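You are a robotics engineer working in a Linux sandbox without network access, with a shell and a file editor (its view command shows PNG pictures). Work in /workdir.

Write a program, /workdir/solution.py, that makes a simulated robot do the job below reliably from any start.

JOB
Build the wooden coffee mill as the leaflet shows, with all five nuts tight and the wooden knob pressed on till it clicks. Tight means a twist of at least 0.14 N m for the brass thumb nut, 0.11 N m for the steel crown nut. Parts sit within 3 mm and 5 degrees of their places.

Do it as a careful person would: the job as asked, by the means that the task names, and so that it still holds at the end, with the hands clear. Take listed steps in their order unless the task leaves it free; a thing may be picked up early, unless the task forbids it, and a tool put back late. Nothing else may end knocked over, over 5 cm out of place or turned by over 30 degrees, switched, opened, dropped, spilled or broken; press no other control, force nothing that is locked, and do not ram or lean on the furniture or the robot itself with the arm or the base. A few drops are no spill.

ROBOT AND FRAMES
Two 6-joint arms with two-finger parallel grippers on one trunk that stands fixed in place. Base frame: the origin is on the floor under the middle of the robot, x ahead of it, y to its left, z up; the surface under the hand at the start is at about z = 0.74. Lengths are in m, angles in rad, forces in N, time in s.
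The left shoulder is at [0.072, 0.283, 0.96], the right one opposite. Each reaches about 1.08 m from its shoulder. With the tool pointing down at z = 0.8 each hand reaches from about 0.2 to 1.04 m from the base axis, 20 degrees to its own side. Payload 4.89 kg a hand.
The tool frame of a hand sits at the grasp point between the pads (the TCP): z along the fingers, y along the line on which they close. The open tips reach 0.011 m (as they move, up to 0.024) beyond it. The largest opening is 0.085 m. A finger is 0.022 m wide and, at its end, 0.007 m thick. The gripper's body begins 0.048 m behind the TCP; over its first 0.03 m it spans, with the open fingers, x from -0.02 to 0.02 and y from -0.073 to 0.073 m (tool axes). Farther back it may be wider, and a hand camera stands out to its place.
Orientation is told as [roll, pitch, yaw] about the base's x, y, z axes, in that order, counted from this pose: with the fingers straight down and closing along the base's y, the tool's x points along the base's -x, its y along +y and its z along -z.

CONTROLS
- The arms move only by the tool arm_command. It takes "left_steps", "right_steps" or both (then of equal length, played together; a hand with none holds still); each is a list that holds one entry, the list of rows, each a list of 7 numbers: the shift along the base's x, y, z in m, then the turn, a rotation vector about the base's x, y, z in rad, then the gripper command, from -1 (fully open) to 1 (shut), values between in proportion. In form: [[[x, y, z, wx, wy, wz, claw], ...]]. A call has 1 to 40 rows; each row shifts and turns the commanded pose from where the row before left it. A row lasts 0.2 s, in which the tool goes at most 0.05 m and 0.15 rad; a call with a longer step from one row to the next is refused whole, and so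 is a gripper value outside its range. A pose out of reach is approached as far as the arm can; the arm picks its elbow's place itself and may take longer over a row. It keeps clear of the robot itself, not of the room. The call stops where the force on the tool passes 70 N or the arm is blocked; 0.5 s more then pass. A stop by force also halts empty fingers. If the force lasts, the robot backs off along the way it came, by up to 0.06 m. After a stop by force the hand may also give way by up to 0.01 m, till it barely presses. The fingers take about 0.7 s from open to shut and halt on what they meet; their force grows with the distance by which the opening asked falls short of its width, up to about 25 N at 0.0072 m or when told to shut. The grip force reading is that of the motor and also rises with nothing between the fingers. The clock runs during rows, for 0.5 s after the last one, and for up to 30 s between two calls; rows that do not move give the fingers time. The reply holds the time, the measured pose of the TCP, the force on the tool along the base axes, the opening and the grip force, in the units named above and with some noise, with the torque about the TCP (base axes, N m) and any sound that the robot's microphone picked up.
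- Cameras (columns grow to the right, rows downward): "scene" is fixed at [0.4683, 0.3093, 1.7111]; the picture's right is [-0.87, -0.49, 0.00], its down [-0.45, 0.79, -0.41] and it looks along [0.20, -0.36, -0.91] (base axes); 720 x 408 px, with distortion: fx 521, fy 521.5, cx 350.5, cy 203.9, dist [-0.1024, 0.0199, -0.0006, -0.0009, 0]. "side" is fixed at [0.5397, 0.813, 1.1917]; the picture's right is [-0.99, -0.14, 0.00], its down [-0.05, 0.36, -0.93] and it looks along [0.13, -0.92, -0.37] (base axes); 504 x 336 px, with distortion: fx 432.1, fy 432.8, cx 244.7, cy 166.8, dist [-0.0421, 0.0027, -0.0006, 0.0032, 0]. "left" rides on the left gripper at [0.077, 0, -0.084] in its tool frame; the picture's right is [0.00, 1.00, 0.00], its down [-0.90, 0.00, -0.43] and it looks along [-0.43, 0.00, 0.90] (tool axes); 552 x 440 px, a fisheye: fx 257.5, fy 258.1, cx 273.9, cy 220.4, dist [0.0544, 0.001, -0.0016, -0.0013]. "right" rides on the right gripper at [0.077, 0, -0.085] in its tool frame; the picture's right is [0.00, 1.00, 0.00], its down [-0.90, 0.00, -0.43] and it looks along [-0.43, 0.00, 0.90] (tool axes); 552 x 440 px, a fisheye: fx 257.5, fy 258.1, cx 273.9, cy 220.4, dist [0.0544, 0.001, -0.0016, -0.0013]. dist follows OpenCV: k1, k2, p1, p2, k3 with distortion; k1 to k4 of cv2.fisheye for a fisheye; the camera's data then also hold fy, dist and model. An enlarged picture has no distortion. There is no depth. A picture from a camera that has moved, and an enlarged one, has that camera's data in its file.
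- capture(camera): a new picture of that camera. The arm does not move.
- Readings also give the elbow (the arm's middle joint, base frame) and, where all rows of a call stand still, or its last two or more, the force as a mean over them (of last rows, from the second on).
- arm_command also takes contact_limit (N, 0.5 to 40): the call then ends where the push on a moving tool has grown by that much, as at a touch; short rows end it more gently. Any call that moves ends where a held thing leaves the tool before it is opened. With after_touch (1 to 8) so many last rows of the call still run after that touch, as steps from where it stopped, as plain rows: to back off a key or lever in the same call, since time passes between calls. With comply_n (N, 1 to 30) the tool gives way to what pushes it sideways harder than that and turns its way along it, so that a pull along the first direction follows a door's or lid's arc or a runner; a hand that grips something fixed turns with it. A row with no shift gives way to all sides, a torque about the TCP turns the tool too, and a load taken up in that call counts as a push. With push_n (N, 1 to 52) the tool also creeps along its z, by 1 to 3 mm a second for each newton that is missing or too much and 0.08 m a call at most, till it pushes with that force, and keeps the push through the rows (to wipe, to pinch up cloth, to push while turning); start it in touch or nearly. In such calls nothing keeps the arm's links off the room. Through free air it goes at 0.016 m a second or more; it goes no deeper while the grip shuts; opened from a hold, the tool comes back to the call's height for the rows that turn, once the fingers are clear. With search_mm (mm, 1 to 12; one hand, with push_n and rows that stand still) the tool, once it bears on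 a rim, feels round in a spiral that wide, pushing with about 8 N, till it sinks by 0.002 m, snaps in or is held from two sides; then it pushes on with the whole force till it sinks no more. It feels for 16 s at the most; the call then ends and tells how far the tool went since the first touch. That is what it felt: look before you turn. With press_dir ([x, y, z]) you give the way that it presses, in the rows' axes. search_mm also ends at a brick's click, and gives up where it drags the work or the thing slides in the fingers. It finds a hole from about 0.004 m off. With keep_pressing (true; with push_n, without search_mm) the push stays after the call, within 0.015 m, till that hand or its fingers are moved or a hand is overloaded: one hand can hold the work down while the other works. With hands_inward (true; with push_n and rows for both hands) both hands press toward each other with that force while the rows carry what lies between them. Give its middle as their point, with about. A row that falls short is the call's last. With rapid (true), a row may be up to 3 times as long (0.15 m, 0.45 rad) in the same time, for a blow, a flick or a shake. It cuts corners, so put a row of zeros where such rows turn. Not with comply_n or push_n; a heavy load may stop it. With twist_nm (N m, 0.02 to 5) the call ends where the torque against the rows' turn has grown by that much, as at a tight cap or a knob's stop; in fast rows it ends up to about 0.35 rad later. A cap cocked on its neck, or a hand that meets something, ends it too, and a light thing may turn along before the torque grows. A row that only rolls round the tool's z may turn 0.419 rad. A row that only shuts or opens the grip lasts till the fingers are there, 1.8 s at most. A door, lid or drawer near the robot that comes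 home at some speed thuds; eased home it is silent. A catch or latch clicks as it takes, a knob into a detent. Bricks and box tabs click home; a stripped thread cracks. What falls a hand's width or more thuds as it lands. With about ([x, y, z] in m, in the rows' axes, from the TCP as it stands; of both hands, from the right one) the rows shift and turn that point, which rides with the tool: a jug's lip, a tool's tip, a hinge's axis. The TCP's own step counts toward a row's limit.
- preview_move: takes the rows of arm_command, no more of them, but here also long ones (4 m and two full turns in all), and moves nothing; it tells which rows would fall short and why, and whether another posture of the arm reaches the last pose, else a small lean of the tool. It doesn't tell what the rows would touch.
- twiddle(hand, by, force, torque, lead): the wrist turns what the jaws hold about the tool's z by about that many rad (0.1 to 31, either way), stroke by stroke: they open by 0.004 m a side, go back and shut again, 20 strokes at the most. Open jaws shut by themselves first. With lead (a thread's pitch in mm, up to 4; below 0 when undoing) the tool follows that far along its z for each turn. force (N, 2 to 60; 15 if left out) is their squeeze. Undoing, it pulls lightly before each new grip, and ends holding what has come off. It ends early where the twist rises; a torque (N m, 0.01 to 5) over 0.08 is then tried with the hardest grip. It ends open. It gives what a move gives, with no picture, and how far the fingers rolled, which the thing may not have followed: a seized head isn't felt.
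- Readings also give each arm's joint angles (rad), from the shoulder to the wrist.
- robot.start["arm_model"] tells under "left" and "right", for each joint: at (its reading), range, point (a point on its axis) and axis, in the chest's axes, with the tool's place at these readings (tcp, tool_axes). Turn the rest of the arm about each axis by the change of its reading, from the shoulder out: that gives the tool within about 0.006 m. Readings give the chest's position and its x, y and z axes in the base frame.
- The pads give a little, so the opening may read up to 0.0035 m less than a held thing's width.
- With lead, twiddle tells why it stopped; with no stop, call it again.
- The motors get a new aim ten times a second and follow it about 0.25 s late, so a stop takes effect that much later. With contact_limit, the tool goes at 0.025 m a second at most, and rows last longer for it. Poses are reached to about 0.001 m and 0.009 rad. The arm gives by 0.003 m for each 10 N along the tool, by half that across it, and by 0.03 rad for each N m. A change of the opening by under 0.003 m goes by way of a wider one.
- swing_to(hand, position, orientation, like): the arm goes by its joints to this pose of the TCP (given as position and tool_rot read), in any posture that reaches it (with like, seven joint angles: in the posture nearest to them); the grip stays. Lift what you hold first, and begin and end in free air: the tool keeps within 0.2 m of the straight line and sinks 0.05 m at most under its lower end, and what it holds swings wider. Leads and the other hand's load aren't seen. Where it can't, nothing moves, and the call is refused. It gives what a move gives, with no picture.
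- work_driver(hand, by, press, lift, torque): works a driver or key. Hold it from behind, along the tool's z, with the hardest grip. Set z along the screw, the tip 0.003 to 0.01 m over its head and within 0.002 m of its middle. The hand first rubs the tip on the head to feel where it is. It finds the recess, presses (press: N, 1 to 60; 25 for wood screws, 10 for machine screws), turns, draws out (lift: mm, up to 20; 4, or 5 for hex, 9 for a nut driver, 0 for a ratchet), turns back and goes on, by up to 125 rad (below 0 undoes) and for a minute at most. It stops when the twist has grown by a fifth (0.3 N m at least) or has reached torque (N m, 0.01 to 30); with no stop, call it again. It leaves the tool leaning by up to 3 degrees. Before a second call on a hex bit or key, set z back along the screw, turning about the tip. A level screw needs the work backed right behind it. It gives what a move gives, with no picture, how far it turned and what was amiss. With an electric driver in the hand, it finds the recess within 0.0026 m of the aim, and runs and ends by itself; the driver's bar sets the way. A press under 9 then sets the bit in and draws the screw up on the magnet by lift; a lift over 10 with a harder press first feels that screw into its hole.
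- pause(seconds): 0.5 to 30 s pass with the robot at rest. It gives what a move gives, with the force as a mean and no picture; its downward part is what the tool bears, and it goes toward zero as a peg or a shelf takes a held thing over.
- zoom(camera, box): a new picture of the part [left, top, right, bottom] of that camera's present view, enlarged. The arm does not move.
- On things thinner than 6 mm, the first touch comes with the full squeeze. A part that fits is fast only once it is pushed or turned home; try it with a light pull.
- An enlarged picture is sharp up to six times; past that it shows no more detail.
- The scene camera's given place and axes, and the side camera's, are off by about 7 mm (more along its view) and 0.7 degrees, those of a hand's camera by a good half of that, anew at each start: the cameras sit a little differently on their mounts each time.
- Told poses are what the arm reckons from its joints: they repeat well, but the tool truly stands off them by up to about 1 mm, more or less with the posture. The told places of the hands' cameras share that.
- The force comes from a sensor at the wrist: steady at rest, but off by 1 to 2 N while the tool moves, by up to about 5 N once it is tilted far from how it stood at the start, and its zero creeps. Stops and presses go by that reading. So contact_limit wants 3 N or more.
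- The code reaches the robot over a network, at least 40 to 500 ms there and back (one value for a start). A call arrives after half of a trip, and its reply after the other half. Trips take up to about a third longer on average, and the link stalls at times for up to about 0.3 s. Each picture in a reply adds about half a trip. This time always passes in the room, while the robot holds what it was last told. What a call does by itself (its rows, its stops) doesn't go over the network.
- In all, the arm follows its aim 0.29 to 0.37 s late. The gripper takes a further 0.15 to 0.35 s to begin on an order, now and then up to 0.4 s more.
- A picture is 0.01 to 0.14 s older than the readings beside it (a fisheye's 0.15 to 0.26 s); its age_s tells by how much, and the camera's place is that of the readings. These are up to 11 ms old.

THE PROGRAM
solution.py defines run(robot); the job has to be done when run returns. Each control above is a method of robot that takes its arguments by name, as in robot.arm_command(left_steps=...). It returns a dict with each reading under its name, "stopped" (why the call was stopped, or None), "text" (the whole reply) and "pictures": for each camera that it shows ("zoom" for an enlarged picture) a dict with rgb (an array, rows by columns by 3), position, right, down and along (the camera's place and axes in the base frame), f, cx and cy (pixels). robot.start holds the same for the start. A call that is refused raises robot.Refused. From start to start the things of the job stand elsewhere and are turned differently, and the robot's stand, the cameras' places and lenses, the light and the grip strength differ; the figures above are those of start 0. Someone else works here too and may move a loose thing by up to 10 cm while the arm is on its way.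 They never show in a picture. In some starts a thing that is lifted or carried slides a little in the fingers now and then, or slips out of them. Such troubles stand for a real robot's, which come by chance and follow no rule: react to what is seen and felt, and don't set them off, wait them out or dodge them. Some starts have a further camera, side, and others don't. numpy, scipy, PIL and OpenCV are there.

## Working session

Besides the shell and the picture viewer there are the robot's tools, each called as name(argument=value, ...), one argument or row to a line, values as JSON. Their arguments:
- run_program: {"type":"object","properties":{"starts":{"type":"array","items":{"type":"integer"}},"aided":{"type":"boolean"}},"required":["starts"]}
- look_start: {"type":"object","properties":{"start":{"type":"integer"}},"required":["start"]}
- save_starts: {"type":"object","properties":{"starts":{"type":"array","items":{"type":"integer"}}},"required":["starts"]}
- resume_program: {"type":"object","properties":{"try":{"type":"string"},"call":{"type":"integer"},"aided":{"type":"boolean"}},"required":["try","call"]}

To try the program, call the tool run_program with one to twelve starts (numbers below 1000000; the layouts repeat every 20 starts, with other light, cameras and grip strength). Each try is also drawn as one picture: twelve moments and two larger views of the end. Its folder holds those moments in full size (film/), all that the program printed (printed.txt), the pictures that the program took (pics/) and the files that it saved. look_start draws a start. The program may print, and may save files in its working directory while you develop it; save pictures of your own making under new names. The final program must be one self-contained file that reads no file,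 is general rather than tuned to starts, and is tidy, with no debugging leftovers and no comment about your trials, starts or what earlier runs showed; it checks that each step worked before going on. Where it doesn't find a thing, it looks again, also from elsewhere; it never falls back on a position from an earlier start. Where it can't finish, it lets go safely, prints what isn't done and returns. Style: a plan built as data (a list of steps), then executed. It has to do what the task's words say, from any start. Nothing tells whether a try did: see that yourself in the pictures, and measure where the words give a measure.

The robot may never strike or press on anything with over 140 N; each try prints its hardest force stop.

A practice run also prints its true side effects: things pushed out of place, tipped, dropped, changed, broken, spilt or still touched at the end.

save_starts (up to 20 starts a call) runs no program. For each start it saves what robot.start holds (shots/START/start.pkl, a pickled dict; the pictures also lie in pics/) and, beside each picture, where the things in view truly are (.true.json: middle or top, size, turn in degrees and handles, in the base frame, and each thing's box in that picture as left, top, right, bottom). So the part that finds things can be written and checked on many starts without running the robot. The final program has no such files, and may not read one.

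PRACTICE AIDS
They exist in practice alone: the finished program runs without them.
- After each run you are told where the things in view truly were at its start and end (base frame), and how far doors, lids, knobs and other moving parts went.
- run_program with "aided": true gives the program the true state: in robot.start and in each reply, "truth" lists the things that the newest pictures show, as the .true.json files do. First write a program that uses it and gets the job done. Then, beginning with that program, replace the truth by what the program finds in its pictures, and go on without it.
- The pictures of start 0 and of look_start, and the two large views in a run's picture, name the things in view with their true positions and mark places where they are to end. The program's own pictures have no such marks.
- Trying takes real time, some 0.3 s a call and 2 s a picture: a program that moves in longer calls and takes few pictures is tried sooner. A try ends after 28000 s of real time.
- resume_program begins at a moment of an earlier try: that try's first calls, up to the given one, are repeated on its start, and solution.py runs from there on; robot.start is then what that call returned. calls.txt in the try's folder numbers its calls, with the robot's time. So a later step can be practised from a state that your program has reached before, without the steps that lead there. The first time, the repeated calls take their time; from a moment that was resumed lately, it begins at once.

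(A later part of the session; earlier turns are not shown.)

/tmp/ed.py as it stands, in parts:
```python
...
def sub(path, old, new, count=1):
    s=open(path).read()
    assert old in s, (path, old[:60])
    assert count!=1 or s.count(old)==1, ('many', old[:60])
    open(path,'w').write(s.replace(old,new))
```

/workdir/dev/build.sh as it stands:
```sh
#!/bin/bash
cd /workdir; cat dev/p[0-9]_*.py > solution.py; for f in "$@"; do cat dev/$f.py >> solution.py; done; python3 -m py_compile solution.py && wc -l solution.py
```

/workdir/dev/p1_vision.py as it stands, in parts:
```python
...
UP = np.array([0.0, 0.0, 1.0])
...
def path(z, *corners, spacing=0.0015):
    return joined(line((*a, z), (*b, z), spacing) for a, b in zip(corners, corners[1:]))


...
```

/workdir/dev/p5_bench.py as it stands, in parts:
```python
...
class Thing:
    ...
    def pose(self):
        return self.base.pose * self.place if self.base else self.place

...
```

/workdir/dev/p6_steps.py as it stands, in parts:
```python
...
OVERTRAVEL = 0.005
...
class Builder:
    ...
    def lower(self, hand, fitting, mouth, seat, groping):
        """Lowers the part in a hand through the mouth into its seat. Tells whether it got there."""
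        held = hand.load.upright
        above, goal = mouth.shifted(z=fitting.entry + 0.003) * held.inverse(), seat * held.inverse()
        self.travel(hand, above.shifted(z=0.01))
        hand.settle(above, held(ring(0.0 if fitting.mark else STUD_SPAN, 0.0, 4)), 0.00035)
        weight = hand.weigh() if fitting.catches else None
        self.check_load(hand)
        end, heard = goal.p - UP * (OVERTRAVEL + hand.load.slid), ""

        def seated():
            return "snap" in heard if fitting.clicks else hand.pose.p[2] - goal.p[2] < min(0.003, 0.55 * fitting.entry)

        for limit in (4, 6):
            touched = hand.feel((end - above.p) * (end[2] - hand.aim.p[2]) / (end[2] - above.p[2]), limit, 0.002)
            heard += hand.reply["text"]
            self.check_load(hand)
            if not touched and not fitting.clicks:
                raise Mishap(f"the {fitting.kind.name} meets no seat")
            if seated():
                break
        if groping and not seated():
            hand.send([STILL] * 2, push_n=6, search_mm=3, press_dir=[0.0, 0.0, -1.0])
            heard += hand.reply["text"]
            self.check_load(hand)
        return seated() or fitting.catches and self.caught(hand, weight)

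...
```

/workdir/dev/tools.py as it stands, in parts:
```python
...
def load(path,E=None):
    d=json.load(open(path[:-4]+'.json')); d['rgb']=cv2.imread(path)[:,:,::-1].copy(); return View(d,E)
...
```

```bash
cd /workdir && sed -n 690,790p runs/038_start52/log.txt | cut -c1-290 | grep -v "err \[0. 0. 0. 0. 0. 0.\]"
```

```text
#336 s15 t=732.1 (3.4s) arm_command left  p=[0.45, 0.4605, 1.0806] r=[0.004, -0.002, -0.005] F=[1.0, 0.2, -0.5] T=[-0.02, 0.13, -0.01] w=0.0316 g=0.1  
      err [ 0.   0.5  0.6  4.  -2.  -5. ]
#337 s15 t=737.3 (2.9s) arm_command right  p=[0.798, -0.1618, 0.8076] r=[0.0, 0.0, 0.261] F=[-0.7, -0.1, 1.3] T=[0.03, -0.11, 0.03] w=0.0851 g=0.0  
      err [-0.   0.5 -0.3 -0.  -0.  -0.8]
   locate thumb nut v338 score 0.95 at [ 0.7239 -0.1844] yaw 0.0 moved [-2.1  0.6] 0.0
   choose thumb nut right w 0.022 lean 0.00 crowd 0.0 rolls 0.11 -0.04 seat [0.709 0.016 0.84 ] [0. 0. 1.]
#339 s15 t=739.2 (1.2s) arm_command right  p=[0.798, -0.1618, 0.8078] r=[0.0, 0.0, 0.261] F=[-0.56, 0.07, 1.27] T=[0.03, -0.11, 0.01] w=0.0344 g=0.2  
      err [-0.   0.5 -0.1 -0.  -0.  -0.8]
#340 s15 t=741.2 (1.3s) arm_command right  p=[0.7234, -0.1842, 0.8078] r=[0.0, 0.0, 0.261] F=[-1.2, -0.1, 0.5] T=[0.03, -0.17, 0.0] w=0.0344 g=0.0  
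      err [-0.5  0.2 -0.4 -0.  -0.  -0.8]
      err [-0.5  0.2 -0.4 -0.  -0.  -0.8]
#341 s15 t=743.9 (1.5s) arm_command right {'contact_limit': 4} p=[0.724, -0.1841, 0.7674] r=[0.0, 0.0, 0.261] F=[-0.4, -0.4, 1.3] T=[0.08, -0.07, 0.02] w=0.0344 g=0.1  
      err [ 0.1  0.3 -0.7 -0.  -0.  -0.8]
#342 s15 t=745.4 (1.3s) arm_command right  p=[0.724, -0.184, 0.7674] r=[0.0, 0.0, 0.261] F=[-0.54, -0.08, 1.14] T=[-0.01, -0.06, 0.01] w=0.0204 g=26.0  
      err [ 0.1  0.4 -0.7 -0.  -0.  -0.8]
   track v343 0.89 [-0.   1.2 -1. ]
#344 s15 t=747.3 (1.7s) arm_command right  p=[0.7237, -0.1842, 0.7919] r=[0.0, 0.0, 0.261] F=[-0.7, 0.0, 0.8] T=[0.01, -0.11, -0.01] w=0.0204 g=26.2  
      err [-0.2  0.2 -1.2 -0.  -0.  -0.8]
#345 s15 t=750.6 (3.4s) arm_command right  p=[0.7773, 0.0468, 0.9032] r=[0.005, 0.002, 0.375] F=[-1.1, -0.6, 0.0] T=[0.09, -0.17, 0.0] w=0.0204 g=26.0  
      err [-0.8  0.4  0.3  3.9  3.7 -4.1]
   locate mill v346 score 0.62 at [ 0.6565 -0.0219] yaw -99.7 moved [-0.6  1.5] -1.4
   locate stud v347 score 0.52 at [0.7091 0.0163] yaw 20.3 moved [-0.5  0.7] 0.0
   track v348 0.91 [-0.  -1.5 -0.8]
   PRINT SLIDE thumb nut 348 [ 0.4 -0.5 -1.5  0.  -0.8  0. ]
#349 s15 t=753.0 (1.9s) arm_command right  p=[0.7089, 0.0175, 0.8902] r=[0.002, 0.016, 0.356] F=[-1.5, -0.3, 1.2] T=[0.05, -0.22, 0.01] w=0.0204 g=25.9  
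      err [-0.3  0.6  0.3  1.3  2.1  2.2]
#350 s15 t=754.1 (1.0s) arm_command right  p=[0.7088, 0.0174, 0.8803] r=[0.002, 0.016, 0.356] F=[-0.7, -0.7, 1.2] T=[0.1, -0.11, 0.01] w=0.0204 g=25.8  
      err [-0.4  0.5  0.4  1.3  2.1  2.2]
#351 s15 t=755.6 (1.4s) arm_command right  p=[0.7086, 0.0176, 0.8802] r=[0.002, 0.016, 0.356] F=[-0.9, 0.3, 0.3] T=[-0.03, -0.14, 0.0] w=0.0204 g=25.7  
      err [-0.8  0.9  0.3  1.3  2.1  3.3]
#352 s15 t=757.2 (1.3s) arm_command right  p=[0.7094, 0.017, 0.8806] r=[0.002, 0.016, 0.354] F=[0.0, -0.2, -0.2] T=[0.03, -0.01, 0.01] w=0.0204 g=26.1  
      err [-0.3  0.7  0.7  1.3  2.1  2.4]
#353 s15 t=758.9 (1.4s) arm_command right  p=[0.7093, 0.017, 0.8806] r=[0.002, 0.016, 0.354] F=[-0.25, -0.28, -0.09] T=[0.04, -0.05, 0.01] w=0.0204 g=25.8  
      err [-0.4  0.7  0.7  1.3  2.1  2.4]
#354 s15 t=760.3 (1.9s) arm_command right {'contact_limit': 4} p=[0.7095, 0.0167, 0.8771] r=[0.002, 0.016, 0.354] F=[-1.2, -0.6, 1.7] T=[-0.03, -0.08, 0.0] w=0.0204 g=25.9 STOP stopped in row 4 (right hand): touch 
#355 s15 t=761.7 (1.9s) arm_command right {'contact_limit': 6} p=[0.7092, 0.0165, 0.8768] r=[0.002, 0.016, 0.354] F=[-1.6, -0.8, 0.7] T=[-0.01, -0.16, 0.01] w=0.0204 g=26.1 STOP stopped in row 4 (right hand): touch 
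#356 s15 t=763.8 (2.0s) arm_command right {'contact_limit': 3} p=[0.7093, 0.0168, 0.8877] r=[0.002, 0.016, 0.354] F=[-0.6, -0.4, -0.5] T=[0.07, -0.1, 0.0] w=0.0204 g=25.6  
      err [ 0.1  0.3 -0.1  0.   0.   0. ]
#357 s15 t=765.5 (1.4s) arm_command right  p=[0.7093, 0.0168, 0.8876] r=[0.002, 0.016, 0.354] F=[-0.55, -0.28, -0.54] T=[0.08, -0.13, -0.01] w=0.0204 g=26.1  
      err [ 0.1  0.3 -0.2  0.   0.   0. ]
   LOWER thumb nut False off [ 0.1 -0.1 18.7]
#358 s15 t=766.7 (1.0s) arm_command right  p=[0.7092, 0.0168, 0.8866] r=[0.002, 0.016, 0.354] F=[-1.2, -0.1, 0.1] T=[0.03, -0.18, -0.01] w=0.0204 g=25.8  
      err [ 0.   0.3 -0.3 -0.   0.   0. ]
#359 s15 t=768.6 (2.3s) arm_command right  p=[0.7784, 0.0459, 0.9028] r=[0.001, 0.002, 0.354] F=[-0.5, -0.3, 0.9] T=[0.05, -0.08, 0.0] w=0.0204 g=26.1  
      err [-0.3  0.4 -0.1  0.2  2.2  0.2]
   locate mill v360 score 0.64 at [ 0.6566 -0.0218] yaw -99.6 moved [0.1 0.1] 0.1
   locate stud v361 score 0.55 at [0.7092 0.0164] yaw 20.4 moved [ 0.1 -0.1] 0.0
   track v362 0.89 [-0.  -0.  -0.3]
#363 s15 t=771.0 (2.8s) arm_command right  p=[0.7094, 0.0176, 0.8899] r=[-0.002, 0.014, 0.354] F=[-1.3, -0.6, 1.8] T=[0.09, -0.2, 0.01] w=0.0204 g=26.4  
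      err [ 0.1  0.6 -0.  -1.7 -1.1 -1.7]
#364 s15 t=772.1 (1.4s) arm_command right  p=[0.7095, 0.0176, 0.8799] r=[-0.002, 0.014, 0.354] F=[-1.1, -0.7, 1.1] T=[0.12, -0.17, 0.01] w=0.0204 g=25.5  
      err [ 0.2  0.6 -0.  -1.7 -1.1 -1.7]
#365 s15 t=773.6 (1.8s) arm_command right  p=[0.7091, 0.0176, 0.8796] r=[-0.002, 0.016, 0.354] F=[-0.4, -0.4, 0.9] T=[0.08, -0.07, 0.0] w=0.0204 g=25.9  
      err [-0.   0.8 -0.3 -2.4  0.7 -2.6]
#366 s15 t=775.1 (1.5s) arm_command right  p=[0.7092, 0.0176, 0.8794] r=[-0.002, 0.014, 0.354] F=[-0.6, -0.6, 1.1] T=[0.09, -0.11, 0.01] w=0.0204 g=25.9  
      err [-0.   1.1 -0.5 -1.7 -1.1 -3.4]
#367 s15 t=776.7 (1.5s) arm_command right  p=[0.7093, 0.0172, 0.8799] r=[-0.002, 0.014, 0.356] F=[-1.2, -0.2, -0.3] T=[0.05, -0.18, 0.0] w=0.0204 g=25.7  
      err [ 0.1  0.9 -0.  -1.7 -1.1 -2.3]
#368 s15 t=778.4 (2.2s) arm_command right  p=[0.7094, 0.0172, 0.88] r=[-0.002, 0.014, 0.356] F=[-0.99, -0.42, -0.39] T=[0.07, -0.15, 0.0] w=0.0204 g=25.1  
      err [ 0.2  0.9  0.1 -1.7 -1.1 -2.3]
#369 s15 t=779.6 (1.5s) arm_command right {'contact_limit': 4} p=[0.7095, 0.0169, 0.8773] r=[-0.002, 0.016, 0.356] F=[-1.3, -0.8, 0.6] T=[-0.02, -0.14, 0.0] w=0.0204 g=25.6 STOP stopped in row 3 (right hand): touch 
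#370 s15 t=781.0 (1.9s) arm_command right {'contact_limit': 6} p=[0.7093, 0.0167, 0.8771] r=[-0.002, 0.014, 0.356] F=[-1.0, 0.2, 0.4] T=[0.0, -0.15, 0.0] w=0.0204 g=25.9 STOP stopped in row 4 (right hand): touch 
#371 s15 t=799.1 (31.1s) arm_command right {'push_n': 6, 'search_mm': 3, 'press_dir': [0.0, 0.0, -1.0]} p=[0.7131, 0.0169, 0.8685] r=[-0.003, 0.003, 0.373] F=[-0.69, -1.27, 6.41] T=[0.13, -0.26, -0.02] w=0.0204 g=25.6  the right tool went since the first touch: [0.0041, 0.0004, -0.0019]
   LOWER thumb nut True off [ 4.2 -0.1 -0.4]
#372 s15 t=800.9 (1.7s) arm_command right  p=[0.7131, 0.0169, 0.8684] r=[-0.003, 0.003, 0.373] F=[-0.66, -0.76, 1.52] T=[0.03, -0.1, 0.0] w=0.0308 g=0.0  
      err [ 0.   0.  -0.1  0.   0.   0. ]
#373 s15 t=802.6 (1.0s) arm_command right  p=[0.7106, 0.0175, 0.8954] r=[0.002, 0.01, 0.365] F=[-0.3, -0.7, 0.3] T=[0.1, -0.05, -0.01] w=0.0308 g=0.0  
      err [-2.5  0.6 -3.1  2.1  8.3 -8. ]
   ===== 16 tighten thumb nut 2 real 873 06:49:54
#374 s16 t=804.2 (0.9s) arm_command right  p=[0.7106, 0.0175, 0.8954] r=[0.001, 0.01, 0.356] F=[-0.65, -0.48, 0.44] T=[0.02, -0.1, -0.01] w=0.0336 g=0.1  
      err [ 0.   0.6  0.   1.2 -0.4 -9. ]
#375 s16 t=806.1 (1.1s) arm_command right  p=[0.7763, 0.0508, 0.9052] r=[-0.003, 0.003, 0.417] F=[-0.3, -0.6, 0.5] T=[0.09, -0.06, 0.0] w=0.0336 g=0.0  
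      err [-0.4  0.6 -0.7 -4.   1.5 -3.7]
   locate mill v376 score 0.60 at [ 0.6617 -0.0199] yaw -100.1 moved [5.1 1.9] -0.5
   locate nut on its stud v377 score 0.62 at [0.7146 0.0178] yaw 19.9 moved [-0.  -0.1] 0.0
#378 s16 t=808.3 (1.2s) arm_command right  p=[0.7146, 0.0182, 0.8839] r=[-0.003, 0.003, 0.417] F=[-1.0, -0.2, 1.0] T=[0.04, -0.14, 0.0] w=0.0336 g=0.1  
      err [-0.   0.4 -0.3 -4.   1.5 -3.7]
#379 s16 t=809.5 (0.7s) arm_command right  p=[0.7146, 0.0183, 0.8809] r=[-0.003, 0.003, 0.417] F=[-0.7, -0.9, 0.4] T=[0.15, -0.11, 0.01] w=0.0336 g=0.2  
      err [-0.   0.5 -0.3 -4.   1.5 -3.7]
#380 s16 t=811.2 (1.1s) arm_command right {'contact_limit': 4} p=[0.7143, 0.0179, 0.8619] r=[-0.003, 0.003, 0.417] F=[-1.0, 0.5, 0.5] T=[-0.04, -0.15, 0.02] w=0.0336 g=0.0  
      err [-0.3  0.1 -0.6 -4.   1.5 -3.7]
#381 s16 t=813.7 (1.7s) arm_command right  p=[0.7144, 0.0181, 0.8618] r=[-0.002, 0.003, -2.964] F=[-0.5, -1.4, 1.5] T=[0.2, -0.08, 0.01] w=0.0336 g=0.1  
      err [-0.2  0.3 -0.7  2.5 -2.6 -5.2]
#382 s16 t=815.0 (1.3s) arm_command right  p=[0.7145, 0.0179, 0.8618] r=[0.0, 0.003, -2.964] F=[-0.03, -1.44, 1.71] T=[0.07, -0.11, 0.0] w=0.0213 g=7.8  
      err [-0.1  0.1 -0.7  0.5 -3.  -5.2]
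#383 s16 t=822.3 (10.0s) arm_command right {'twist_nm': 0.06} p=[0.7148, 0.0181, 0.861] r=[-0.002, 0.004, -2.478] F=[-1.0, -0.6, -1.4] T=[0.07, -0.13, 0.01] w=0.0213 g=7.7  
      err [ 0.2  0.3 -1.5  4.  -1.9 -2.3]
#384 s16 t=824.5 (2.0s) arm_command right  p=[0.7146, 0.0178, 0.8621] r=[-0.002, 0.004, -2.478] F=[-0.4, -0.3, 0.02] T=[0.03, -0.05, -0.01] w=0.0308 g=0.1  
      err [-0.   0.  -0.4  4.  -1.9 -2.3]
      err [-0.   0.  -0.4  4.  -1.9 -2.3]
#385 s16 t=828.4 (2.2s) arm_command right  p=[0.7143, 0.0177, 0.862] r=[0.002, 0.002, -2.964] F=[-0.9, -0.5, 1.2] T=[0.08, -0.13, 0.0] w=0.0308 g=0.0  
      err [-0.3 -0.1 -0.5 -1.6 -2.3 -1.7]
#386 s16 t=829.7 (1.3s) arm_command right  p=[0.7143, 0.0178, 0.8619] r=[0.003, 0.002, -2.964] F=[-1.23, -0.93, 1.37] T=[0.18, -0.17, 0.0] w=0.0207 g=6.6  
      err [-0.3  0.  -0.6 -2.6 -2.5 -1.7]
#387 s16 t=837.0 (11.3s) arm_command right {'twist_nm': 0.06} p=[0.7141, 0.0179, 0.8614] r=[-0.002, -0.002, -2.482] F=[-1.4, -0.7, -1.2] T=[0.09, -0.16, 0.0] w=0.0199 g=5.2  
      err [-0.5  0.1 -1.1  0.4  2.8 -2.9]
```

```bash
cd /workdir && grep -n "LOWER\|SLIDE" runs/037_start21/log.txt | cut -c1-110; n=$(grep -n "LOWER thumb nut False" runs/037_start21/log.txt | head -1 | cut -d: -f1); sed -n "$((n-40)),$((n+40))p" runs/037_start21/log.txt | cut -c1-290 | grep -v "err \[0. 0. 0. 0. 0. 0.\]"
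```

```text
160:   LOWER drawer True off [0.5 0.  0.1]
210:   LOWER wall panel True off [-0.  -0.4  0.1]
262:   LOWER wall panel True off [-0.4  0.1  0. ]
312:   LOWER wall panel True off [ 0.  -0.3  0.2]
364:   LOWER front rail True off [-0.  -0.3 -0.2]
409:   LOWER top plate True off [ 0.6 -0.7  0.1]
457:   LOWER thumb nut True off [-0.2 -0.5 -0.3]
574:   LOWER thumb nut True off [-0.1  0.   0.1]
697:   LOWER thumb nut False off [-0.4  0.2 17.5]
721:   LOWER thumb nut True off [ 1.4  1.  -1.6]
846:   LOWER thumb nut True off [-0.6 -0.2 -0.1]
961:   LOWER ring burr True off [ 0.3 -0.1 -0.3]
1009:   LOWER spindle True off [ 0.6 -0.3 -0.3]
1046:   LOWER hopper True off [-0.3  0.1 -0.1]
1090:   LOWER spacer True off [-0.1  0.3  0. ]
1126:   LOWER grind wheel True off [ 0.3 -0.4  0. ]
1166:   LOWER lock ring True off [-0.1 -0.1  0.1]
1206:   LOWER crank True off [ 0.6  0.4 -0.4]
1244:   LOWER crown nut True off [ 0.2 -0.1 -0.1]
#317 s14 t=729.6 (15.2s) twiddle right {'by': 2, 'force': 15, 'torque': 0.2, 'lead': 1.0} p=[0.3555, 0.0523, 0.8624] r=[0.002, 0.0, -0.266] F=[-0.31, -0.15, 0.06] T=[0.01, -0.07, -0.01] w=0.0317 g=0.0 STOP the twist at the wrist rose to the torque asked for fingers rolled: 0.157 | strokes:
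#318 s14 t=731.4 (1.3s) arm_command right  p=[0.3554, 0.0522, 0.8921] r=[0.002, 0.0, -0.266] F=[-0.4, -0.1, -0.3] T=[0.0, -0.06, -0.02] w=0.0317 g=0.0  
      err [-0.1 -0.1 -0.3  0.  -0.   0. ]
   ===== 15 put thumb nut 2 on its stud real 857 05:46:49
   choose thumb nut right w 0.022 lean 0.00 crowd 0.0 rolls 0.19 -0.11 seat [0.448 0.054 0.84 ] [0. 0. 1.]
#319 s15 t=736.1 (3.6s) arm_command right  p=[0.7206, -0.2284, 0.8209] r=[0.0, 0.003, 0.262] F=[-0.4, -0.6, 0.1] T=[0.06, -0.05, -0.01] w=0.0317 g=0.0  
      err [ 0.4  0.1 -0.5 -0.8  2.9  0.2]
   locate thumb nut v320 score 0.96 at [ 0.6483 -0.2455] yaw 0.0 moved [0.3 0.5] 0.0
   choose thumb nut right w 0.022 lean 0.00 crowd 0.0 rolls 0.19 -0.11 seat [0.448 0.054 0.84 ] [0. 0. 1.]
#321 s15 t=738.2 (1.3s) arm_command right  p=[0.7205, -0.2283, 0.8211] r=[0.0, 0.003, 0.262] F=[-0.18, -0.6, 0.11] T=[0.07, -0.02, 0.0] w=0.0336 g=0.1  
      err [ 0.3  0.2 -0.3 -0.8  2.9  0.2]
#322 s15 t=740.2 (1.5s) arm_command right  p=[0.6485, -0.2452, 0.8081] r=[0.0, 0.003, 0.262] F=[-0.2, -0.4, 0.6] T=[0.04, -0.02, -0.02] w=0.0336 g=0.1  
      err [ 0.2  0.3 -0.1 -0.8  2.9  0.2]
      err [ 0.2  0.3 -0.1 -0.8  2.9  0.2]
#323 s15 t=743.0 (2.0s) arm_command right {'contact_limit': 4} p=[0.6485, -0.2454, 0.7678] r=[0.0, 0.003, 0.262] F=[-0.5, -0.9, 0.3] T=[0.13, -0.07, -0.01] w=0.0336 g=0.1  
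      err [ 0.2  0.1 -0.3 -0.8  2.9  0.2]
#324 s15 t=744.5 (2.4s) arm_command right  p=[0.6485, -0.2454, 0.768] r=[0.0, 0.003, 0.262] F=[-0.32, -0.47, 0.27] T=[0.07, -0.08, 0.0] w=0.0205 g=32.9  
      err [ 0.2  0.1 -0.1 -0.8  2.9  0.2]
   track v325 0.90 [-0.   0.8 -1.1]
#326 s15 t=746.6 (2.5s) arm_command right  p=[0.6487, -0.2455, 0.7924] r=[0.0, 0.003, 0.262] F=[-0.5, -0.4, -0.6] T=[0.04, -0.07, -0.02] w=0.0205 g=32.7  
      err [ 0.4 -0.  -0.7 -0.8  2.9  0.2]
#327 s15 t=750.7 (6.0s) arm_command right  p=[0.5121, 0.0923, 0.8978] r=[-0.003, -0.002, 0.555] F=[0.1, -0.9, -0.3] T=[0.12, 0.01, -0.01] w=0.0205 g=32.2  
      err [ 0.4  0.2 -0.7 -1.5 -3.3 -2.8]
   locate mill v328 score 0.66 at [0.4033 0.0068] yaw -88.2 moved [-0.   0.1] -0.2
   locate stud v329 score 0.51 at [0.4476 0.0549] yaw 31.8 moved [-0.2  0.7] 0.0
   track v330 0.87 [-0.   0.8 -1.1]
#331 s15 t=753.8 (3.1s) arm_command right  p=[0.4474, 0.0546, 0.8884] r=[-0.005, 0.007, 0.555] F=[-0.5, -0.3, -0.2] T=[0.01, -0.08, -0.02] w=0.0205 g=32.9  
      err [-0.4 -0.4 -0.6 -6.4  0.8  0.1]
#332 s15 t=755.0 (1.7s) arm_command right  p=[0.448, 0.0547, 0.8787] r=[0.002, 0.004, 0.555] F=[-0.5, -0.9, -0.6] T=[0.1, -0.06, -0.01] w=0.0205 g=32.8  
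      err [ 0.2 -0.3 -0.3  1.2  1.9  0.1]
#333 s15 t=756.8 (2.2s) arm_command right  p=[0.4479, 0.0546, 0.8786] r=[0.002, 0.004, 0.555] F=[-0.21, -0.48, -0.48] T=[0.02, 0.0, -0.01] w=0.0205 g=32.8  
      err [ 0.1 -0.4 -0.4  1.2  1.9  0.1]
#334 s15 t=758.4 (2.3s) arm_command right {'contact_limit': 4} p=[0.4478, 0.0545, 0.8744] r=[0.002, 0.005, 0.555] F=[-1.1, -0.4, 0.2] T=[0.01, -0.05, 0.0] w=0.0205 g=33.1 STOP stopped in row 4 (right hand): touch 
#335 s15 t=759.8 (2.3s) arm_command right {'contact_limit': 6} p=[0.4475, 0.0544, 0.874] r=[0.002, 0.005, 0.555] F=[-0.7, -0.9, -0.9] T=[0.07, -0.01, -0.02] w=0.0205 g=32.7 STOP stopped in row 3 (right hand): touch 
#336 s15 t=762.0 (2.7s) arm_command right {'contact_limit': 3} p=[0.4474, 0.0552, 0.8856] r=[0.002, 0.004, 0.555] F=[-0.6, -0.3, -0.6] T=[0.03, -0.07, -0.02] w=0.0205 g=32.4  
      err [-0.1  0.8  0.6  0.5 -0.8  0. ]
#337 s15 t=763.8 (1.6s) arm_command right  p=[0.4474, 0.0551, 0.8855] r=[0.002, 0.004, 0.555] F=[-0.47, -0.39, -0.77] T=[0.02, -0.11, -0.02] w=0.0205 g=32.5  
      err [-0.1  0.7  0.5  0.5 -0.8  0. ]
   LOWER thumb nut False off [-0.4  0.2 17.5]
#338 s15 t=765.0 (1.1s) arm_command right  p=[0.4474, 0.0551, 0.8855] r=[0.002, 0.004, 0.555] F=[-0.3, -0.6, -1.0] T=[0.07, -0.04, -0.02] w=0.0205 g=32.8  
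      err [-0.1  0.7 -0.5  0.5 -0.8  0. ]
#339 s15 t=767.0 (2.0s) arm_command right  p=[0.5122, 0.0929, 0.898] r=[-0.005, 0.0, 0.555] F=[-0.5, -0.6, -0.5] T=[0.05, -0.07, -0.01] w=0.0205 g=32.7  
      err [ 0.5  0.4 -0.5 -4.2 -2.6  0.1]
   locate mill v340 score 0.65 at [0.4033 0.0066] yaw -88.1 moved [ 0.  -0.2] 0.1
   locate stud v341 score 0.49 at [0.4477 0.0547] yaw 31.9 moved [ 0.2 -0. ] 0.0
   track v342 0.88 [-0.   0.8 -1. ]
#343 s15 t=770.2 (2.6s) arm_command right  p=[0.4485, 0.0553, 0.8893] r=[-0.003, 0.0, 0.555] F=[0.1, -0.5, -0.1] T=[0.05, 0.03, -0.01] w=0.0205 g=32.7  
      err [ 0.6  0.5  0.3 -1.  -4.1 -1.4]
#344 s15 t=771.4 (1.4s) arm_command right  p=[0.4483, 0.0552, 0.8791] r=[-0.003, 0.0, 0.555] F=[-0.1, -0.3, -0.4] T=[0.03, -0.03, 0.01] w=0.0205 g=32.9  
      err [ 0.4  0.4  0.1 -1.  -4.1 -1.4]
#345 s15 t=773.0 (1.6s) arm_command right  p=[0.4481, 0.0551, 0.8788] r=[-0.003, 0.0, 0.555] F=[-0.2, -0.3, 0.0] T=[0.03, -0.05, 0.0] w=0.0205 g=33.2  
      err [ 0.5  0.5 -0.2 -1.  -4.1 -2.1]
#346 s15 t=774.7 (1.5s) arm_command right  p=[0.4475, 0.0549, 0.8791] r=[-0.005, 0.0, 0.555] F=[0.1, -0.4, -0.7] T=[0.05, 0.01, -0.01] w=0.0205 g=33.0  
      err [ 0.   0.4  0.1 -2.7 -5.2 -2.8]
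#347 s15 t=776.5 (1.5s) arm_command right  p=[0.4475, 0.055, 0.8791] r=[-0.005, 0.0, 0.555] F=[-0.1, -0.47, -0.3] T=[0.06, -0.01, -0.01] w=0.0205 g=32.8  
      err [ 0.   0.5  0.1 -2.7 -5.2 -2.8]
#348 s15 t=778.1 (1.9s) arm_command right {'contact_limit': 4} p=[0.447, 0.055, 0.8741] r=[-0.005, 0.002, 0.555] F=[-0.8, -0.8, -0.6] T=[0.02, 0.03, -0.03] w=0.0205 g=33.1 STOP stopped in row 5 (right hand): touch 
#349 s15 t=779.4 (1.9s) arm_command right {'contact_limit': 6} p=[0.4471, 0.055, 0.874] r=[-0.005, 0.002, 0.555] F=[-1.6, -1.2, -0.9] T=[0.06, -0.02, -0.03] w=0.0205 g=32.5 STOP stopped in row 3 (right hand): touch 
#350 s15 t=797.8 (43.8s) arm_command right {'push_n': 6, 'search_mm': 3, 'press_dir': [0.0, 0.0, -1.0]} p=[0.4492, 0.0559, 0.8664] r=[-0.005, 0.004, 0.545] F=[-1.42, -2.14, 5.05] T=[-0.06, 0.09, -0.03] w=0.0205 g=32.5  the right tool went since the first touch: [0.0018, 0.001, -0.0014]
   LOWER thumb nut True off [ 1.4  1.  -1.6]
#351 s15 t=800.2 (5.2s) arm_command right  p=[0.4486, 0.0554, 0.8663] r=[-0.004, 0.005, 0.543] F=[-1.12, -1.32, -0.2] T=[0.06, -0.06, -0.01] w=0.0317 g=0.0  
      err [-0.6 -0.5 -0.1  0.3  1.4 -2. ]
#352 s15 t=802.1 (1.6s) arm_command right  p=[0.4503, 0.0576, 0.8937] r=[-0.004, 0.005, 0.534] F=[-0.4, -0.7, -0.5] T=[0.07, -0.06, -0.02] w=0.0317 g=0.1  
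      err [  1.1   1.7  -2.7   0.3   1.4 -11. ]
   ===== 16 tighten thumb nut 2 real 971 05:48:44
#353 s16 t=804.1 (1.6s) arm_command right  p=[0.4503, 0.0576, 0.8937] r=[-0.004, 0.005, 0.534] F=[-0.39, -0.63, -0.59] T=[0.01, -0.07, -0.02] w=0.0346 g=0.1  
      err [ 1.1  0.   0.   0.4  1.4 -0. ]
#354 s16 t=806.1 (1.6s) arm_command right  p=[0.5086, 0.0998, 0.901] r=[0.005, 0.0, 0.663] F=[-0.4, -0.9, -0.2] T=[0.11, -0.06, -0.02] w=0.0346 g=0.2  
      err [ 1.4  0.5 -0.5  3.9  3.1 -3.8]
   locate mill v355 score 0.62 at [0.4033 0.008 ] yaw -89.1 moved [0.1 1.4] -1.0
   locate nut on its stud v356 score 0.46 at [0.4486 0.0554] yaw 30.9 moved [-0.1  0.1] 0.0
#357 s16 t=808.9 (1.7s) arm_command right  p=[0.4478, 0.0551, 0.8841] r=[0.005, 0.0, 0.663] F=[-0.2, -0.6, -0.2] T=[0.03, -0.03, 0.0] w=0.0346 g=0.1  
      err [-0.8 -0.3  0.   3.9  3.1 -3.8]
#358 s16 t=810.1 (1.1s) arm_command right  p=[0.4479, 0.0552, 0.8812] r=[0.005, 0.0, 0.663] F=[-0.5, -0.5, -0.3] T=[0.05, -0.05, 0.0] w=0.0346 g=0.0  
      err [-0.7 -0.2  0.1  3.9  3.1 -3.8]
#359 s16 t=811.7 (1.2s) arm_command right  p=[0.4492, 0.055, 0.8812] r=[0.005, 0.0, 0.672] F=[-0.7, -0.5, -0.4] T=[0.07, -0.08, -0.01] w=0.0346 g=0.1  
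```

```bash
cd /workdir && ls runs/038_start52 | grep -v "^v0\|^state" ; sed -n 20,32p runs/038_start52/calls.txt | cut -c1-300; ls runs/038_start52/pics | wc -l; ls runs/038_start52/pics | sed -n 20,26p; cat runs/038_start52/printed.txt; cat runs/038_start52/pics/$(ls runs/038_start52/pics | grep json | sed -n 12p) | head -c 900
```

```text
calls.txt
film
film.png
log.txt
mishap_0072_scene.png
mishap_0073_side.png
pics
printed.txt
solution.py
20 29.0 s zoom
21 52.2 s arm_command
22 57.5 s arm_command
23 57.6 s zoom
24 61.6 s arm_command
25 61.7 s zoom
26 63.5 s arm_command
27 63.5 s zoom
28 66.8 s arm_command
29 66.8 s zoom
30 68.5 s arm_command
31 68.5 s zoom
32 70.2 s arm_command
328
017_zoom.png
019_zoom.json
019_zoom.png
022_zoom.json
022_zoom.png
024_zoom.json
024_zoom.png
put the drawer in: the fingers did not close on the drawer
SLIDE thumb nut 348 [ 0.4 -0.5 -1.5  0.  -0.8  0. ]
drawer:l0.0 panel:l-0.2 panel:l0.2 panel:l-0.4 rail:l0.1 plate:l0.1 nut:l-0.2 (39.1) nut:l1.3 (39.3) nut:r18.7! nut:r-0.4 (38.6) nut:r0.1 (38.5) burr:r0.2 spindle:l-0.3 hopper:r0.5 spacer:r0.0 wheel:r-0.4 ring:r-0.2 crank:r-0.6 nut:r0.0 (39.3) knob:l8.4! knob:l-1.3
real 2161 s, calls 746, sim 1611.9 07:11:21
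{"position": [0.62, -0.3305, 1.1699], "right": [-0.0015, 1.0, 0.0015], "down": [0.9036, 0.0007, 0.4285], "along": [0.4285, 0.0019, -0.9036], "f": 524.6, "cx": 275.6, "cy": 572.0, "age_s": 0.238}
```

```bash
cd /workdir && cat /tmp/ed.py; python3 - <<'E'
import sys; sys.path.insert(0,'/tmp')
from ed import sub
p='dev/p6_steps.py'
sub(p,'''        end, heard = goal.p - UP * (OVERTRAVEL + hand.load.slid), ""

        def seated():
            return "snap" in heard if fitting.clicks else hand.pose.p[2] - goal.p[2] < min(0.003, 0.55 * fitting.entry)

        for limit in (4, 6):
''','''        end, heard = goal.p - UP * (OVERTRAVEL * (1 + fitting.clicks) + hand.load.slid), ""

        def sunk():
            return hand.pose.p[2] - goal.p[2] < min(0.003, 0.55 * fitting.entry)

        def seated():
            return "snap" in heard if fitting.clicks else sunk()

        for limit in (4, 6, 8, 11):
''')
sub(p,'''            if seated():
                break
        if groping''','''            if seated() or limit > 4 and not sunk():
                break
        if groping''')
sub(p,'''        """Lowers the part in a hand through the mouth into its seat. Tells whether it got there."""
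''','''        """Lowers the part in a hand through the mouth into its seat. Tells whether it got there.

        A part that has sunk in and still owes its click is pressed harder.
        """
''')
E
sed -n '/def lower/,/def caught/p' dev/p6_steps.py; sed -n 1,200p dev/mock.py
```

```text
import re
def sub(path, old, new, count=1):
    s=open(path).read()
    assert old in s, (path, old[:60])
    assert count!=1 or s.count(old)==1, ('many', old[:60])
    open(path,'w').write(s.replace(old,new))
    def lower(self, hand, fitting, mouth, seat, groping):
        """Lowers the part in a hand through the mouth into its seat. Tells whether it got there.

        A part that has sunk in and still owes its click is pressed harder.
        """
        held = hand.load.upright
        above, goal = mouth.shifted(z=fitting.entry + 0.003) * held.inverse(), seat * held.inverse()
        self.travel(hand, above.shifted(z=0.01))
        hand.settle(above, held(ring(0.0 if fitting.mark else STUD_SPAN, 0.0, 4)), 0.00035)
        weight = hand.weigh() if fitting.catches else None
        self.check_load(hand)
        end, heard = goal.p - UP * (OVERTRAVEL * (1 + fitting.clicks) + hand.load.slid), ""

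        def sunk():
            return hand.pose.p[2] - goal.p[2] < min(0.003, 0.55 * fitting.entry)

        def seated():
            return "snap" in heard if fitting.clicks else sunk()

        for limit in (4, 6, 8, 11):
            touched = hand.feel((end - above.p) * (end[2] - hand.aim.p[2]) / (end[2] - above.p[2]), limit, 0.002)
            heard += hand.reply["text"]
            self.check_load(hand)
            if not touched and not fitting.clicks:
                raise Mishap(f"the {fitting.kind.name} meets no seat")
            if seated() or limit > 4 and not sunk():
                break
        if groping and not seated():
            hand.send([STILL] * 2, push_n=6, search_mm=3, press_dir=[0.0, 0.0, -1.0])
            heard += hand.reply["text"]
            self.check_load(hand)
        return seated() or fitting.catches and self.caught(hand, weight)

    def caught(self, hand, weight):
exec(open('/workdir/dev/tools.py').read())
KN={k.name:k for k in (FRAME,*LOOSE_KINDS)}
class Mock:
    class Refused(Exception): pass
    def __init__(s,i):
        s.start=pickle.load(open(f'/workdir/shots/{i}/start.pkl','rb')); s.r=dict(s.start); s.t=0; s.width=0; s.spun=0; s.calls=0; s.pics=0; s.warn=set()
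    def zoom(s,camera,box):
        s.pics+=1
        if min(box[2]-box[0],box[3]-box[1])<24: s.warn.add('box')
        return dict(pictures=dict(zoom=dict(rgb=np.zeros((16,16,3)),f=600,cx=8,cy=8)))
    def twiddle(s,hand,**k): s.spun=0; s.t+=15; return dict(s.r,stopped='the twist at the wrist rose to the torque asked for')
    def arm_command(s,**k):
        side='left' if 'left_steps' in k else 'right'; h=[h for h in B.hands if h.side==side][0]; rows=k[side+'_steps'][0]; s.calls+=1
        assert 1<=len(rows)<=40,len(rows)
        p=h.aim; stop=None; roll=h.roll(p)
        for r in rows:
            r=np.array(r); rolling=np.linalg.norm(np.cross(r[3:6],p.R[:,2]))<1e-3 and not r[:3].any()
            assert np.linalg.norm(r[:3])<=0.05 and np.linalg.norm(r[3:6])<=(0.419 if rolling else 0.15),r
            p=p.nudged(r[:6]); s.t+=0.2
            if h.stretch(p)>0.8135: s.warn.add(f'{TITLE} stretch {h.stretch(p):.3f}')
            roll+=wrap(h.roll(p)-roll)
            if abs(roll)>3.02: s.warn.add(f'{TITLE} roll')
        if 'contact_limit' in k and R.width and h.load: stop='touch'
        if k.get('twist_nm')==0.06:
            s.spun+=5.8
            if s.spun>38: stop='torque'
        w=max((1-rows[-1][6])*0.0425,s.width if rows[-1][6]>0.99 else 0); s.t+=0.8
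        s.r=dict(s.r,stopped=stop,text='heard: snap',**{side+'_position':p.p,side+'_tool_rot':Rotation.from_matrix(p.R).as_euler('xyz'),side+'_opening':w}); return s.r
def locate(view,kind,guess,reach,turn=0): return 0.9,guess
def track(v,o): return Pose(),0.9
def identify(self,views,astray=None):
    L,self.clutter=pickle.load(open(f'/workdir/my/stock{I}.pkl','rb'))
    th=[Thing(KN[n],Pose.level(p,y)) for n,p,y in L]; self.mill=th[0]; self.loose=th[1:]
    self.loose+=[Thing(k,Pose(p),th[1]) for k,ps in IN_THE_RACK.items() for p in ps]
Bench.identify=identify
_ch=Builder.choose
def ch(self,t,grip,seats,rise):
    c=_ch(self,t,grip,seats,rise); hand,grip,hold,pose,seat=c; R.width=grip.width
    rel=self.bench.reliefs((t,t.base)); g=pose*hold
    CH[TITLE]=(hand.side[0],round(math.acos(min(1,hold.R[2,2])),2),round(crowding(rel,g(hand_shell(grip.opening))),1),round(effort(hand,g,0.05),1),round(effort(hand,seat*hold,rise),1),t.kind.name)
    if os.environ.get('WHY') and (CH[TITLE][1]>0 or CH[TITLE][2]>2) and TITLE not in SEEN:
        SEEN.add(TITLE); sh=hand_shell(grip.opening); best=[]
        for h0 in grip.hand_poses(0.0):
            for p in t.kind.alike(t.pose):
                best.append((effort(hand,p*h0,0.05)+crowding(rel,(p*h0)(sh)),effort(hand,p*h0,0.05),p*h0))
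        c0,e0,g0=min(best,key=lambda b:b[0]); P=g0(sh); why=[]
        for nm,ws in zip('kc',rel):
            for r,m in zip(ws,MARGINS):
                o=sample(r,map_cells(P))-P[:,2]; k=o.argmax()
                if o[k]+m>0: why.append((nm,m,round(float(o[k]),3),sh[k].round(3).tolist(),P[k].round(2).tolist()))
        print('  WHY',TITLE,CH[TITLE][:3],round(c0,1),round(e0,1),t.pose.p.round(2),why[:2])
    return c
SEEN=set()
Builder.choose=ch
_hv=Builder.hover
def hv(self,hand,point,height,*a):
    _hv(self,hand,point,height,*a); c=(hand.pose*hand.mount).p
    if flat(c-point)>0.015 or c[2]-point[2]>height+0.06: R.warn.add(f'{TITLE[4:]} look off {flat(c-point):.2f} h {c[2]-point[2]:.2f}')
Builder.hover=hv
for I in map(int,sys.argv[1:]):
    SEEN.clear(); R=Mock(I); B=Builder(R); CH={}
    for TITLE,action,*a in PLAN:
        try: action(B,*a)
        except Mishap as e:
            if 'label' not in str(e): print(I,TITLE,e); break
    print(I,f't={R.t:.0f} calls={R.calls} pics={R.pics}',''.join(c[0] for c in CH.values()),[c for c in CH.values() if c[1]>0 or c[2]>1.2 or max(c[3:5])>1.2],sorted(R.warn),flush=True)
```

```bash
cd /workdir && python3 - <<'E'
import sys; sys.path.insert(0,'/tmp')
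from ed import sub
p='dev/p6_steps.py'
sub(p,'''            if seated() or limit > 4 and not sunk():
''','''            if seated() or not touched or limit > 4 and not sunk():
''')
E
cat dev/cfg.py; echo "CFG=dict(attempts=7)" > dev/cfg.py; dev/build.sh; timeout 500 python3 dev/mock.py 15 18; dev/build.sh dbg cfg
```

```text
CFG=dict(attempts=5)
1834 solution.py
15 t=1326 calls=493 pics=148 rrllrrrrrrrlrrrrrrr [('r', 0.12, 0.5, np.float64(1.7), np.float64(0.1), 'drawer'), ('r', 0.12, 0.6, np.float64(1.9), np.float64(0.1), 'wall panel'), ('r', 0.0, 0.0, np.float64(2.2), np.float64(0.2), 'front rail'), ('r', 0.12, 2.5, np.float64(0.0), np.float64(0.0), 'grind wheel'), ('r', 0.12, 0.0, np.float64(0.2), np.float64(0.0), 'crown nut')] ['the spindle in look off 0.00 h 0.23']
18 t=1311 calls=490 pics=148 rrrlrlrrrrrlrrrrrrr [('r', 0.0, 0.0, np.float64(0.9), np.float64(1.6), 'drawer'), ('r', 0.2, 0.6, np.float64(1.2), np.float64(0.1), 'wall panel'), ('r', 0.3, 0.8, np.float64(1.0), np.float64(0.2), 'wall panel'), ('l', 0.0, 8.3, np.float64(0.2), np.float64(0.1), 'wall panel'), ('r', 0.2, 0.0, np.float64(1.0), np.float64(0.2), 'front rail'), ('l', 0.0, 0.2, np.float64(1.7), np.float64(0.1), 'top plate'), ('r', 0.0, 4.7, np.float64(0.1), np.float64(0.2), 'crank')] ['the spindle in look off 0.00 h 0.22']
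1979 solution.py
```

run_program(
  starts=[58],
)

```text
start 58: the program ran to its end; ended at 1807 s after 798 calls; force stops 0; side effects: none; picture: runs/039_start58/film.png
truly, at the start (base frame, m): mill frame middle [0.662, -0.059, 0.794], turned -92.0 degrees; grounds drawer middle [0.495, 0.144, 0.761], turned 139.0 degrees; mill wall panel middle [0.75, 0.175, 0.781], turned -101.0 degrees; mill wall panel middle [0.786, 0.168, 0.781], turned -101.0 degrees; mill wall panel middle [0.821, 0.161, 0.781], turned -101.0 degrees; mill front rail middle [0.715, 0.181, 0.759], turned -101.0 degrees; mill top plate middle [0.811, -0.028, 0.745], turned -90.0 degrees; steel ring burr middle [0.68, -0.238, 0.752], turned -20.0 degrees; burr spindle middle [0.805, 0.095, 0.806], turned -101.0 degrees; copper bean hopper middle [0.825, -0.187, 0.76], turned -90.0 degrees; steel spacer middle [0.5, -0.287, 0.746], turned -149.0 degrees; notched grind wheel middle [0.547, -0.164, 0.744], turned 13.0 degrees; black lock ring middle [0.511, 0.049, 0.744], turned 74.0 degrees; mill crank arm middle [0.733, -0.335, 0.753], turned 38.0 degrees; brass thumb nut middle [0.561, -0.078, 0.746], turned -179.0 degrees; brass thumb nut middle [0.684, -0.162, 0.746], turned 92.0 degrees
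truly, at the end (base frame, m): mill frame middle [0.662, -0.058, 0.794], turned -92.0 degrees; grounds drawer middle [0.649, -0.057, 0.775], turned -92.0 degrees; mill wall panel middle [0.66, -0.103, 0.789], turned 177.0 degrees; mill wall panel middle [0.707, -0.059, 0.789], turned 88.0 degrees; mill wall panel middle [0.664, -0.013, 0.789], turned 178.0 degrees; mill front rail middle [0.617, -0.056, 0.811], turned 87.0 degrees; mill top plate middle [0.662, -0.058, 0.829], turned 87.0 degrees; steel ring burr middle [0.662, -0.058, 0.83], turned -3.0 degrees; burr spindle middle [0.662, -0.058, 0.871], turned 90.0 degrees; copper bean hopper middle [0.662, -0.058, 0.854], turned -93.0 degrees; steel spacer middle [0.662, -0.058, 0.88], turned -132.0 degrees; notched grind wheel middle [0.662, -0.058, 0.89], turned 25.0 degrees; black lock ring middle [0.662, -0.058, 0.898], turned 70.0 degrees; mill crank arm middle [0.661, -0.089, 0.914], turned -91.0 degrees; brass thumb nut middle [0.706, -0.106, 0.84], turned 171.0 degrees; brass thumb nut middle [0.614, -0.102, 0.84], turned -41.0 degrees
SLIDE wall panel 101 [-0.9  0.2 -1.5  0.   0.7  0. ]
put thumb nut 4 on its stud: the fingers did not close on the thumb nut
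put the ring burr in: the right hand was stopped: stopped in row 9 (right hand): the held thing left the tool; the commanded pose is now the measured one
put the ring burr in: the right hand was stopped: stopped in row 5 (right hand): the held thing left the tool; the commanded pose is now the measured one
drawer:l0.1 panel:l0.9 panel:l0.0 panel:l-0.2 rail:l-0.1 plate:l0.3 nut:r-0.0 (38.4) nut:r-0.1 (39.4) nut:l0.0 (37.9) nut:r-0.1 (39.0) burr:r-0.2 spindle:l-0.2 hopper:r-0.3 spacer:r-0.0 wheel:r0.0 ring:r-0.1 crank:r-0.3 nut:r-0.1 (39.0) knob:r-1.7
real 2454 s, calls 798, sim 1706.8 07:58:32
```

View /workdir/runs/039_start58/film.png

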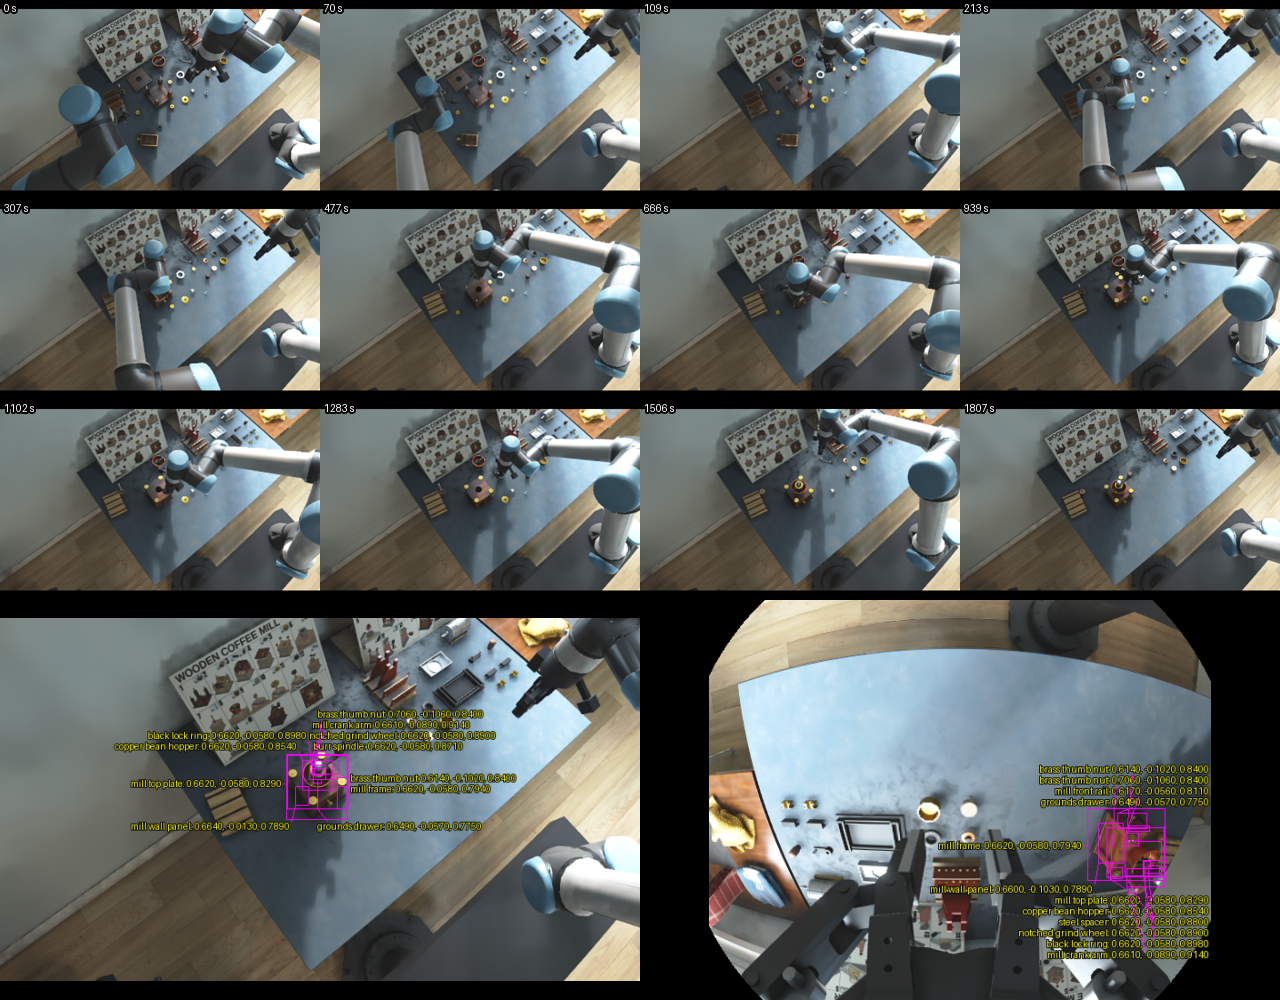

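```bash
cd /workdir; cat dev/notes.sh; grep -n "PRINT\|=====" runs/039_start58/log.txt | cut -c1-170
```

```text
#!/bin/bash
grep -v '^#\|  err' /workdir/runs/$1*/log.txt | grep -v 'cand \(rack\|top\|drawer\|hopper\|ring\|crank\|grind\|thumb nut \|spacer \|lock\|crown\|knob \)' | cut -c1-${2:-180}
1:   ===== 0 look over the table real 0 07:17:38
37:   ===== 1 calibrate the left camera real 52 07:18:30
68:   ===== 2 calibrate the right camera real 100 07:19:18
99:   ===== 3 find the parts real 140 07:19:58
113:   ===== 4 find the frame's front real 159 07:20:17
124:   ===== 5 put the drawer in real 187 07:20:45
173:   ===== 6 put the right wall in real 243 07:21:41
202:   PRINT SLIDE wall panel 101 [-0.9  0.2 -1.5  0.   0.7  0. ]
222:   ===== 7 put the back wall in real 299 07:22:37
266:   ===== 8 put the left wall in real 347 07:23:25
320:   ===== 9 put the front rail in real 410 07:24:28
368:   ===== 10 put the top plate on real 466 07:25:24
405:   ===== 11 put thumb nut 1 on its stud real 520 07:26:18
445:   ===== 12 tighten thumb nut 1 real 578 07:27:16
528:   ===== 13 put thumb nut 3 on its stud real 769 07:30:27
564:   ===== 14 tighten thumb nut 3 real 815 07:31:13
647:   ===== 15 put thumb nut 2 on its stud real 979 07:33:57
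689:   ===== 16 tighten thumb nut 2 real 1016 07:34:34
770:   ===== 17 put thumb nut 4 on its stud real 1165 07:37:03
790:   PRINT put thumb nut 4 on its stud: the fingers did not close on the thumb nut
866:   ===== 18 tighten thumb nut 4 real 1275 07:38:53
947:   ===== 19 put the ring burr in real 1423 07:41:21
969:   PRINT put the ring burr in: the right hand was stopped: stopped in row 9 (right hand): the held thing left the tool; the commanded pose is now the measured one
1029:   PRINT put the ring burr in: the right hand was stopped: stopped in row 5 (right hand): the held thing left the tool; the commanded pose is now the measured one
1111:   ===== 20 put the spindle in real 1634 07:44:52
1165:   ===== 21 put the hopper on real 1682 07:45:40
1202:   ===== 22 put the spacer on real 1726 07:46:24
1240:   ===== 23 put the grind wheel on real 1785 07:47:23
1278:   ===== 24 put the lock ring on real 1837 07:48:15
1312:   ===== 25 put the crank on real 1878 07:48:56
1347:   ===== 26 put the crown nut on real 1916 07:49:34
1385:   ===== 27 tighten the crown nut real 1953 07:50:11
1491:   ===== 28 press the knob on real 2282 07:55:40
1531:   ===== 29 turn the crank to the side real 2344 07:56:42
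1601:   ===== 30 stand clear real 2451 07:58:29
1604:   PRINT drawer:l0.1 panel:l0.9 panel:l0.0 panel:l-0.2 rail:l-0.1 plate:l0.3 nut:r-0.0 (38.4) nut:r-0.1 (39.4) nut:l0.0 (37.9) nut:r-0.1 (39.0) burr:r-0.2 spindle:l-
1605:   PRINT real 2454 s, calls 798, sim 1706.8 07:58:32
```

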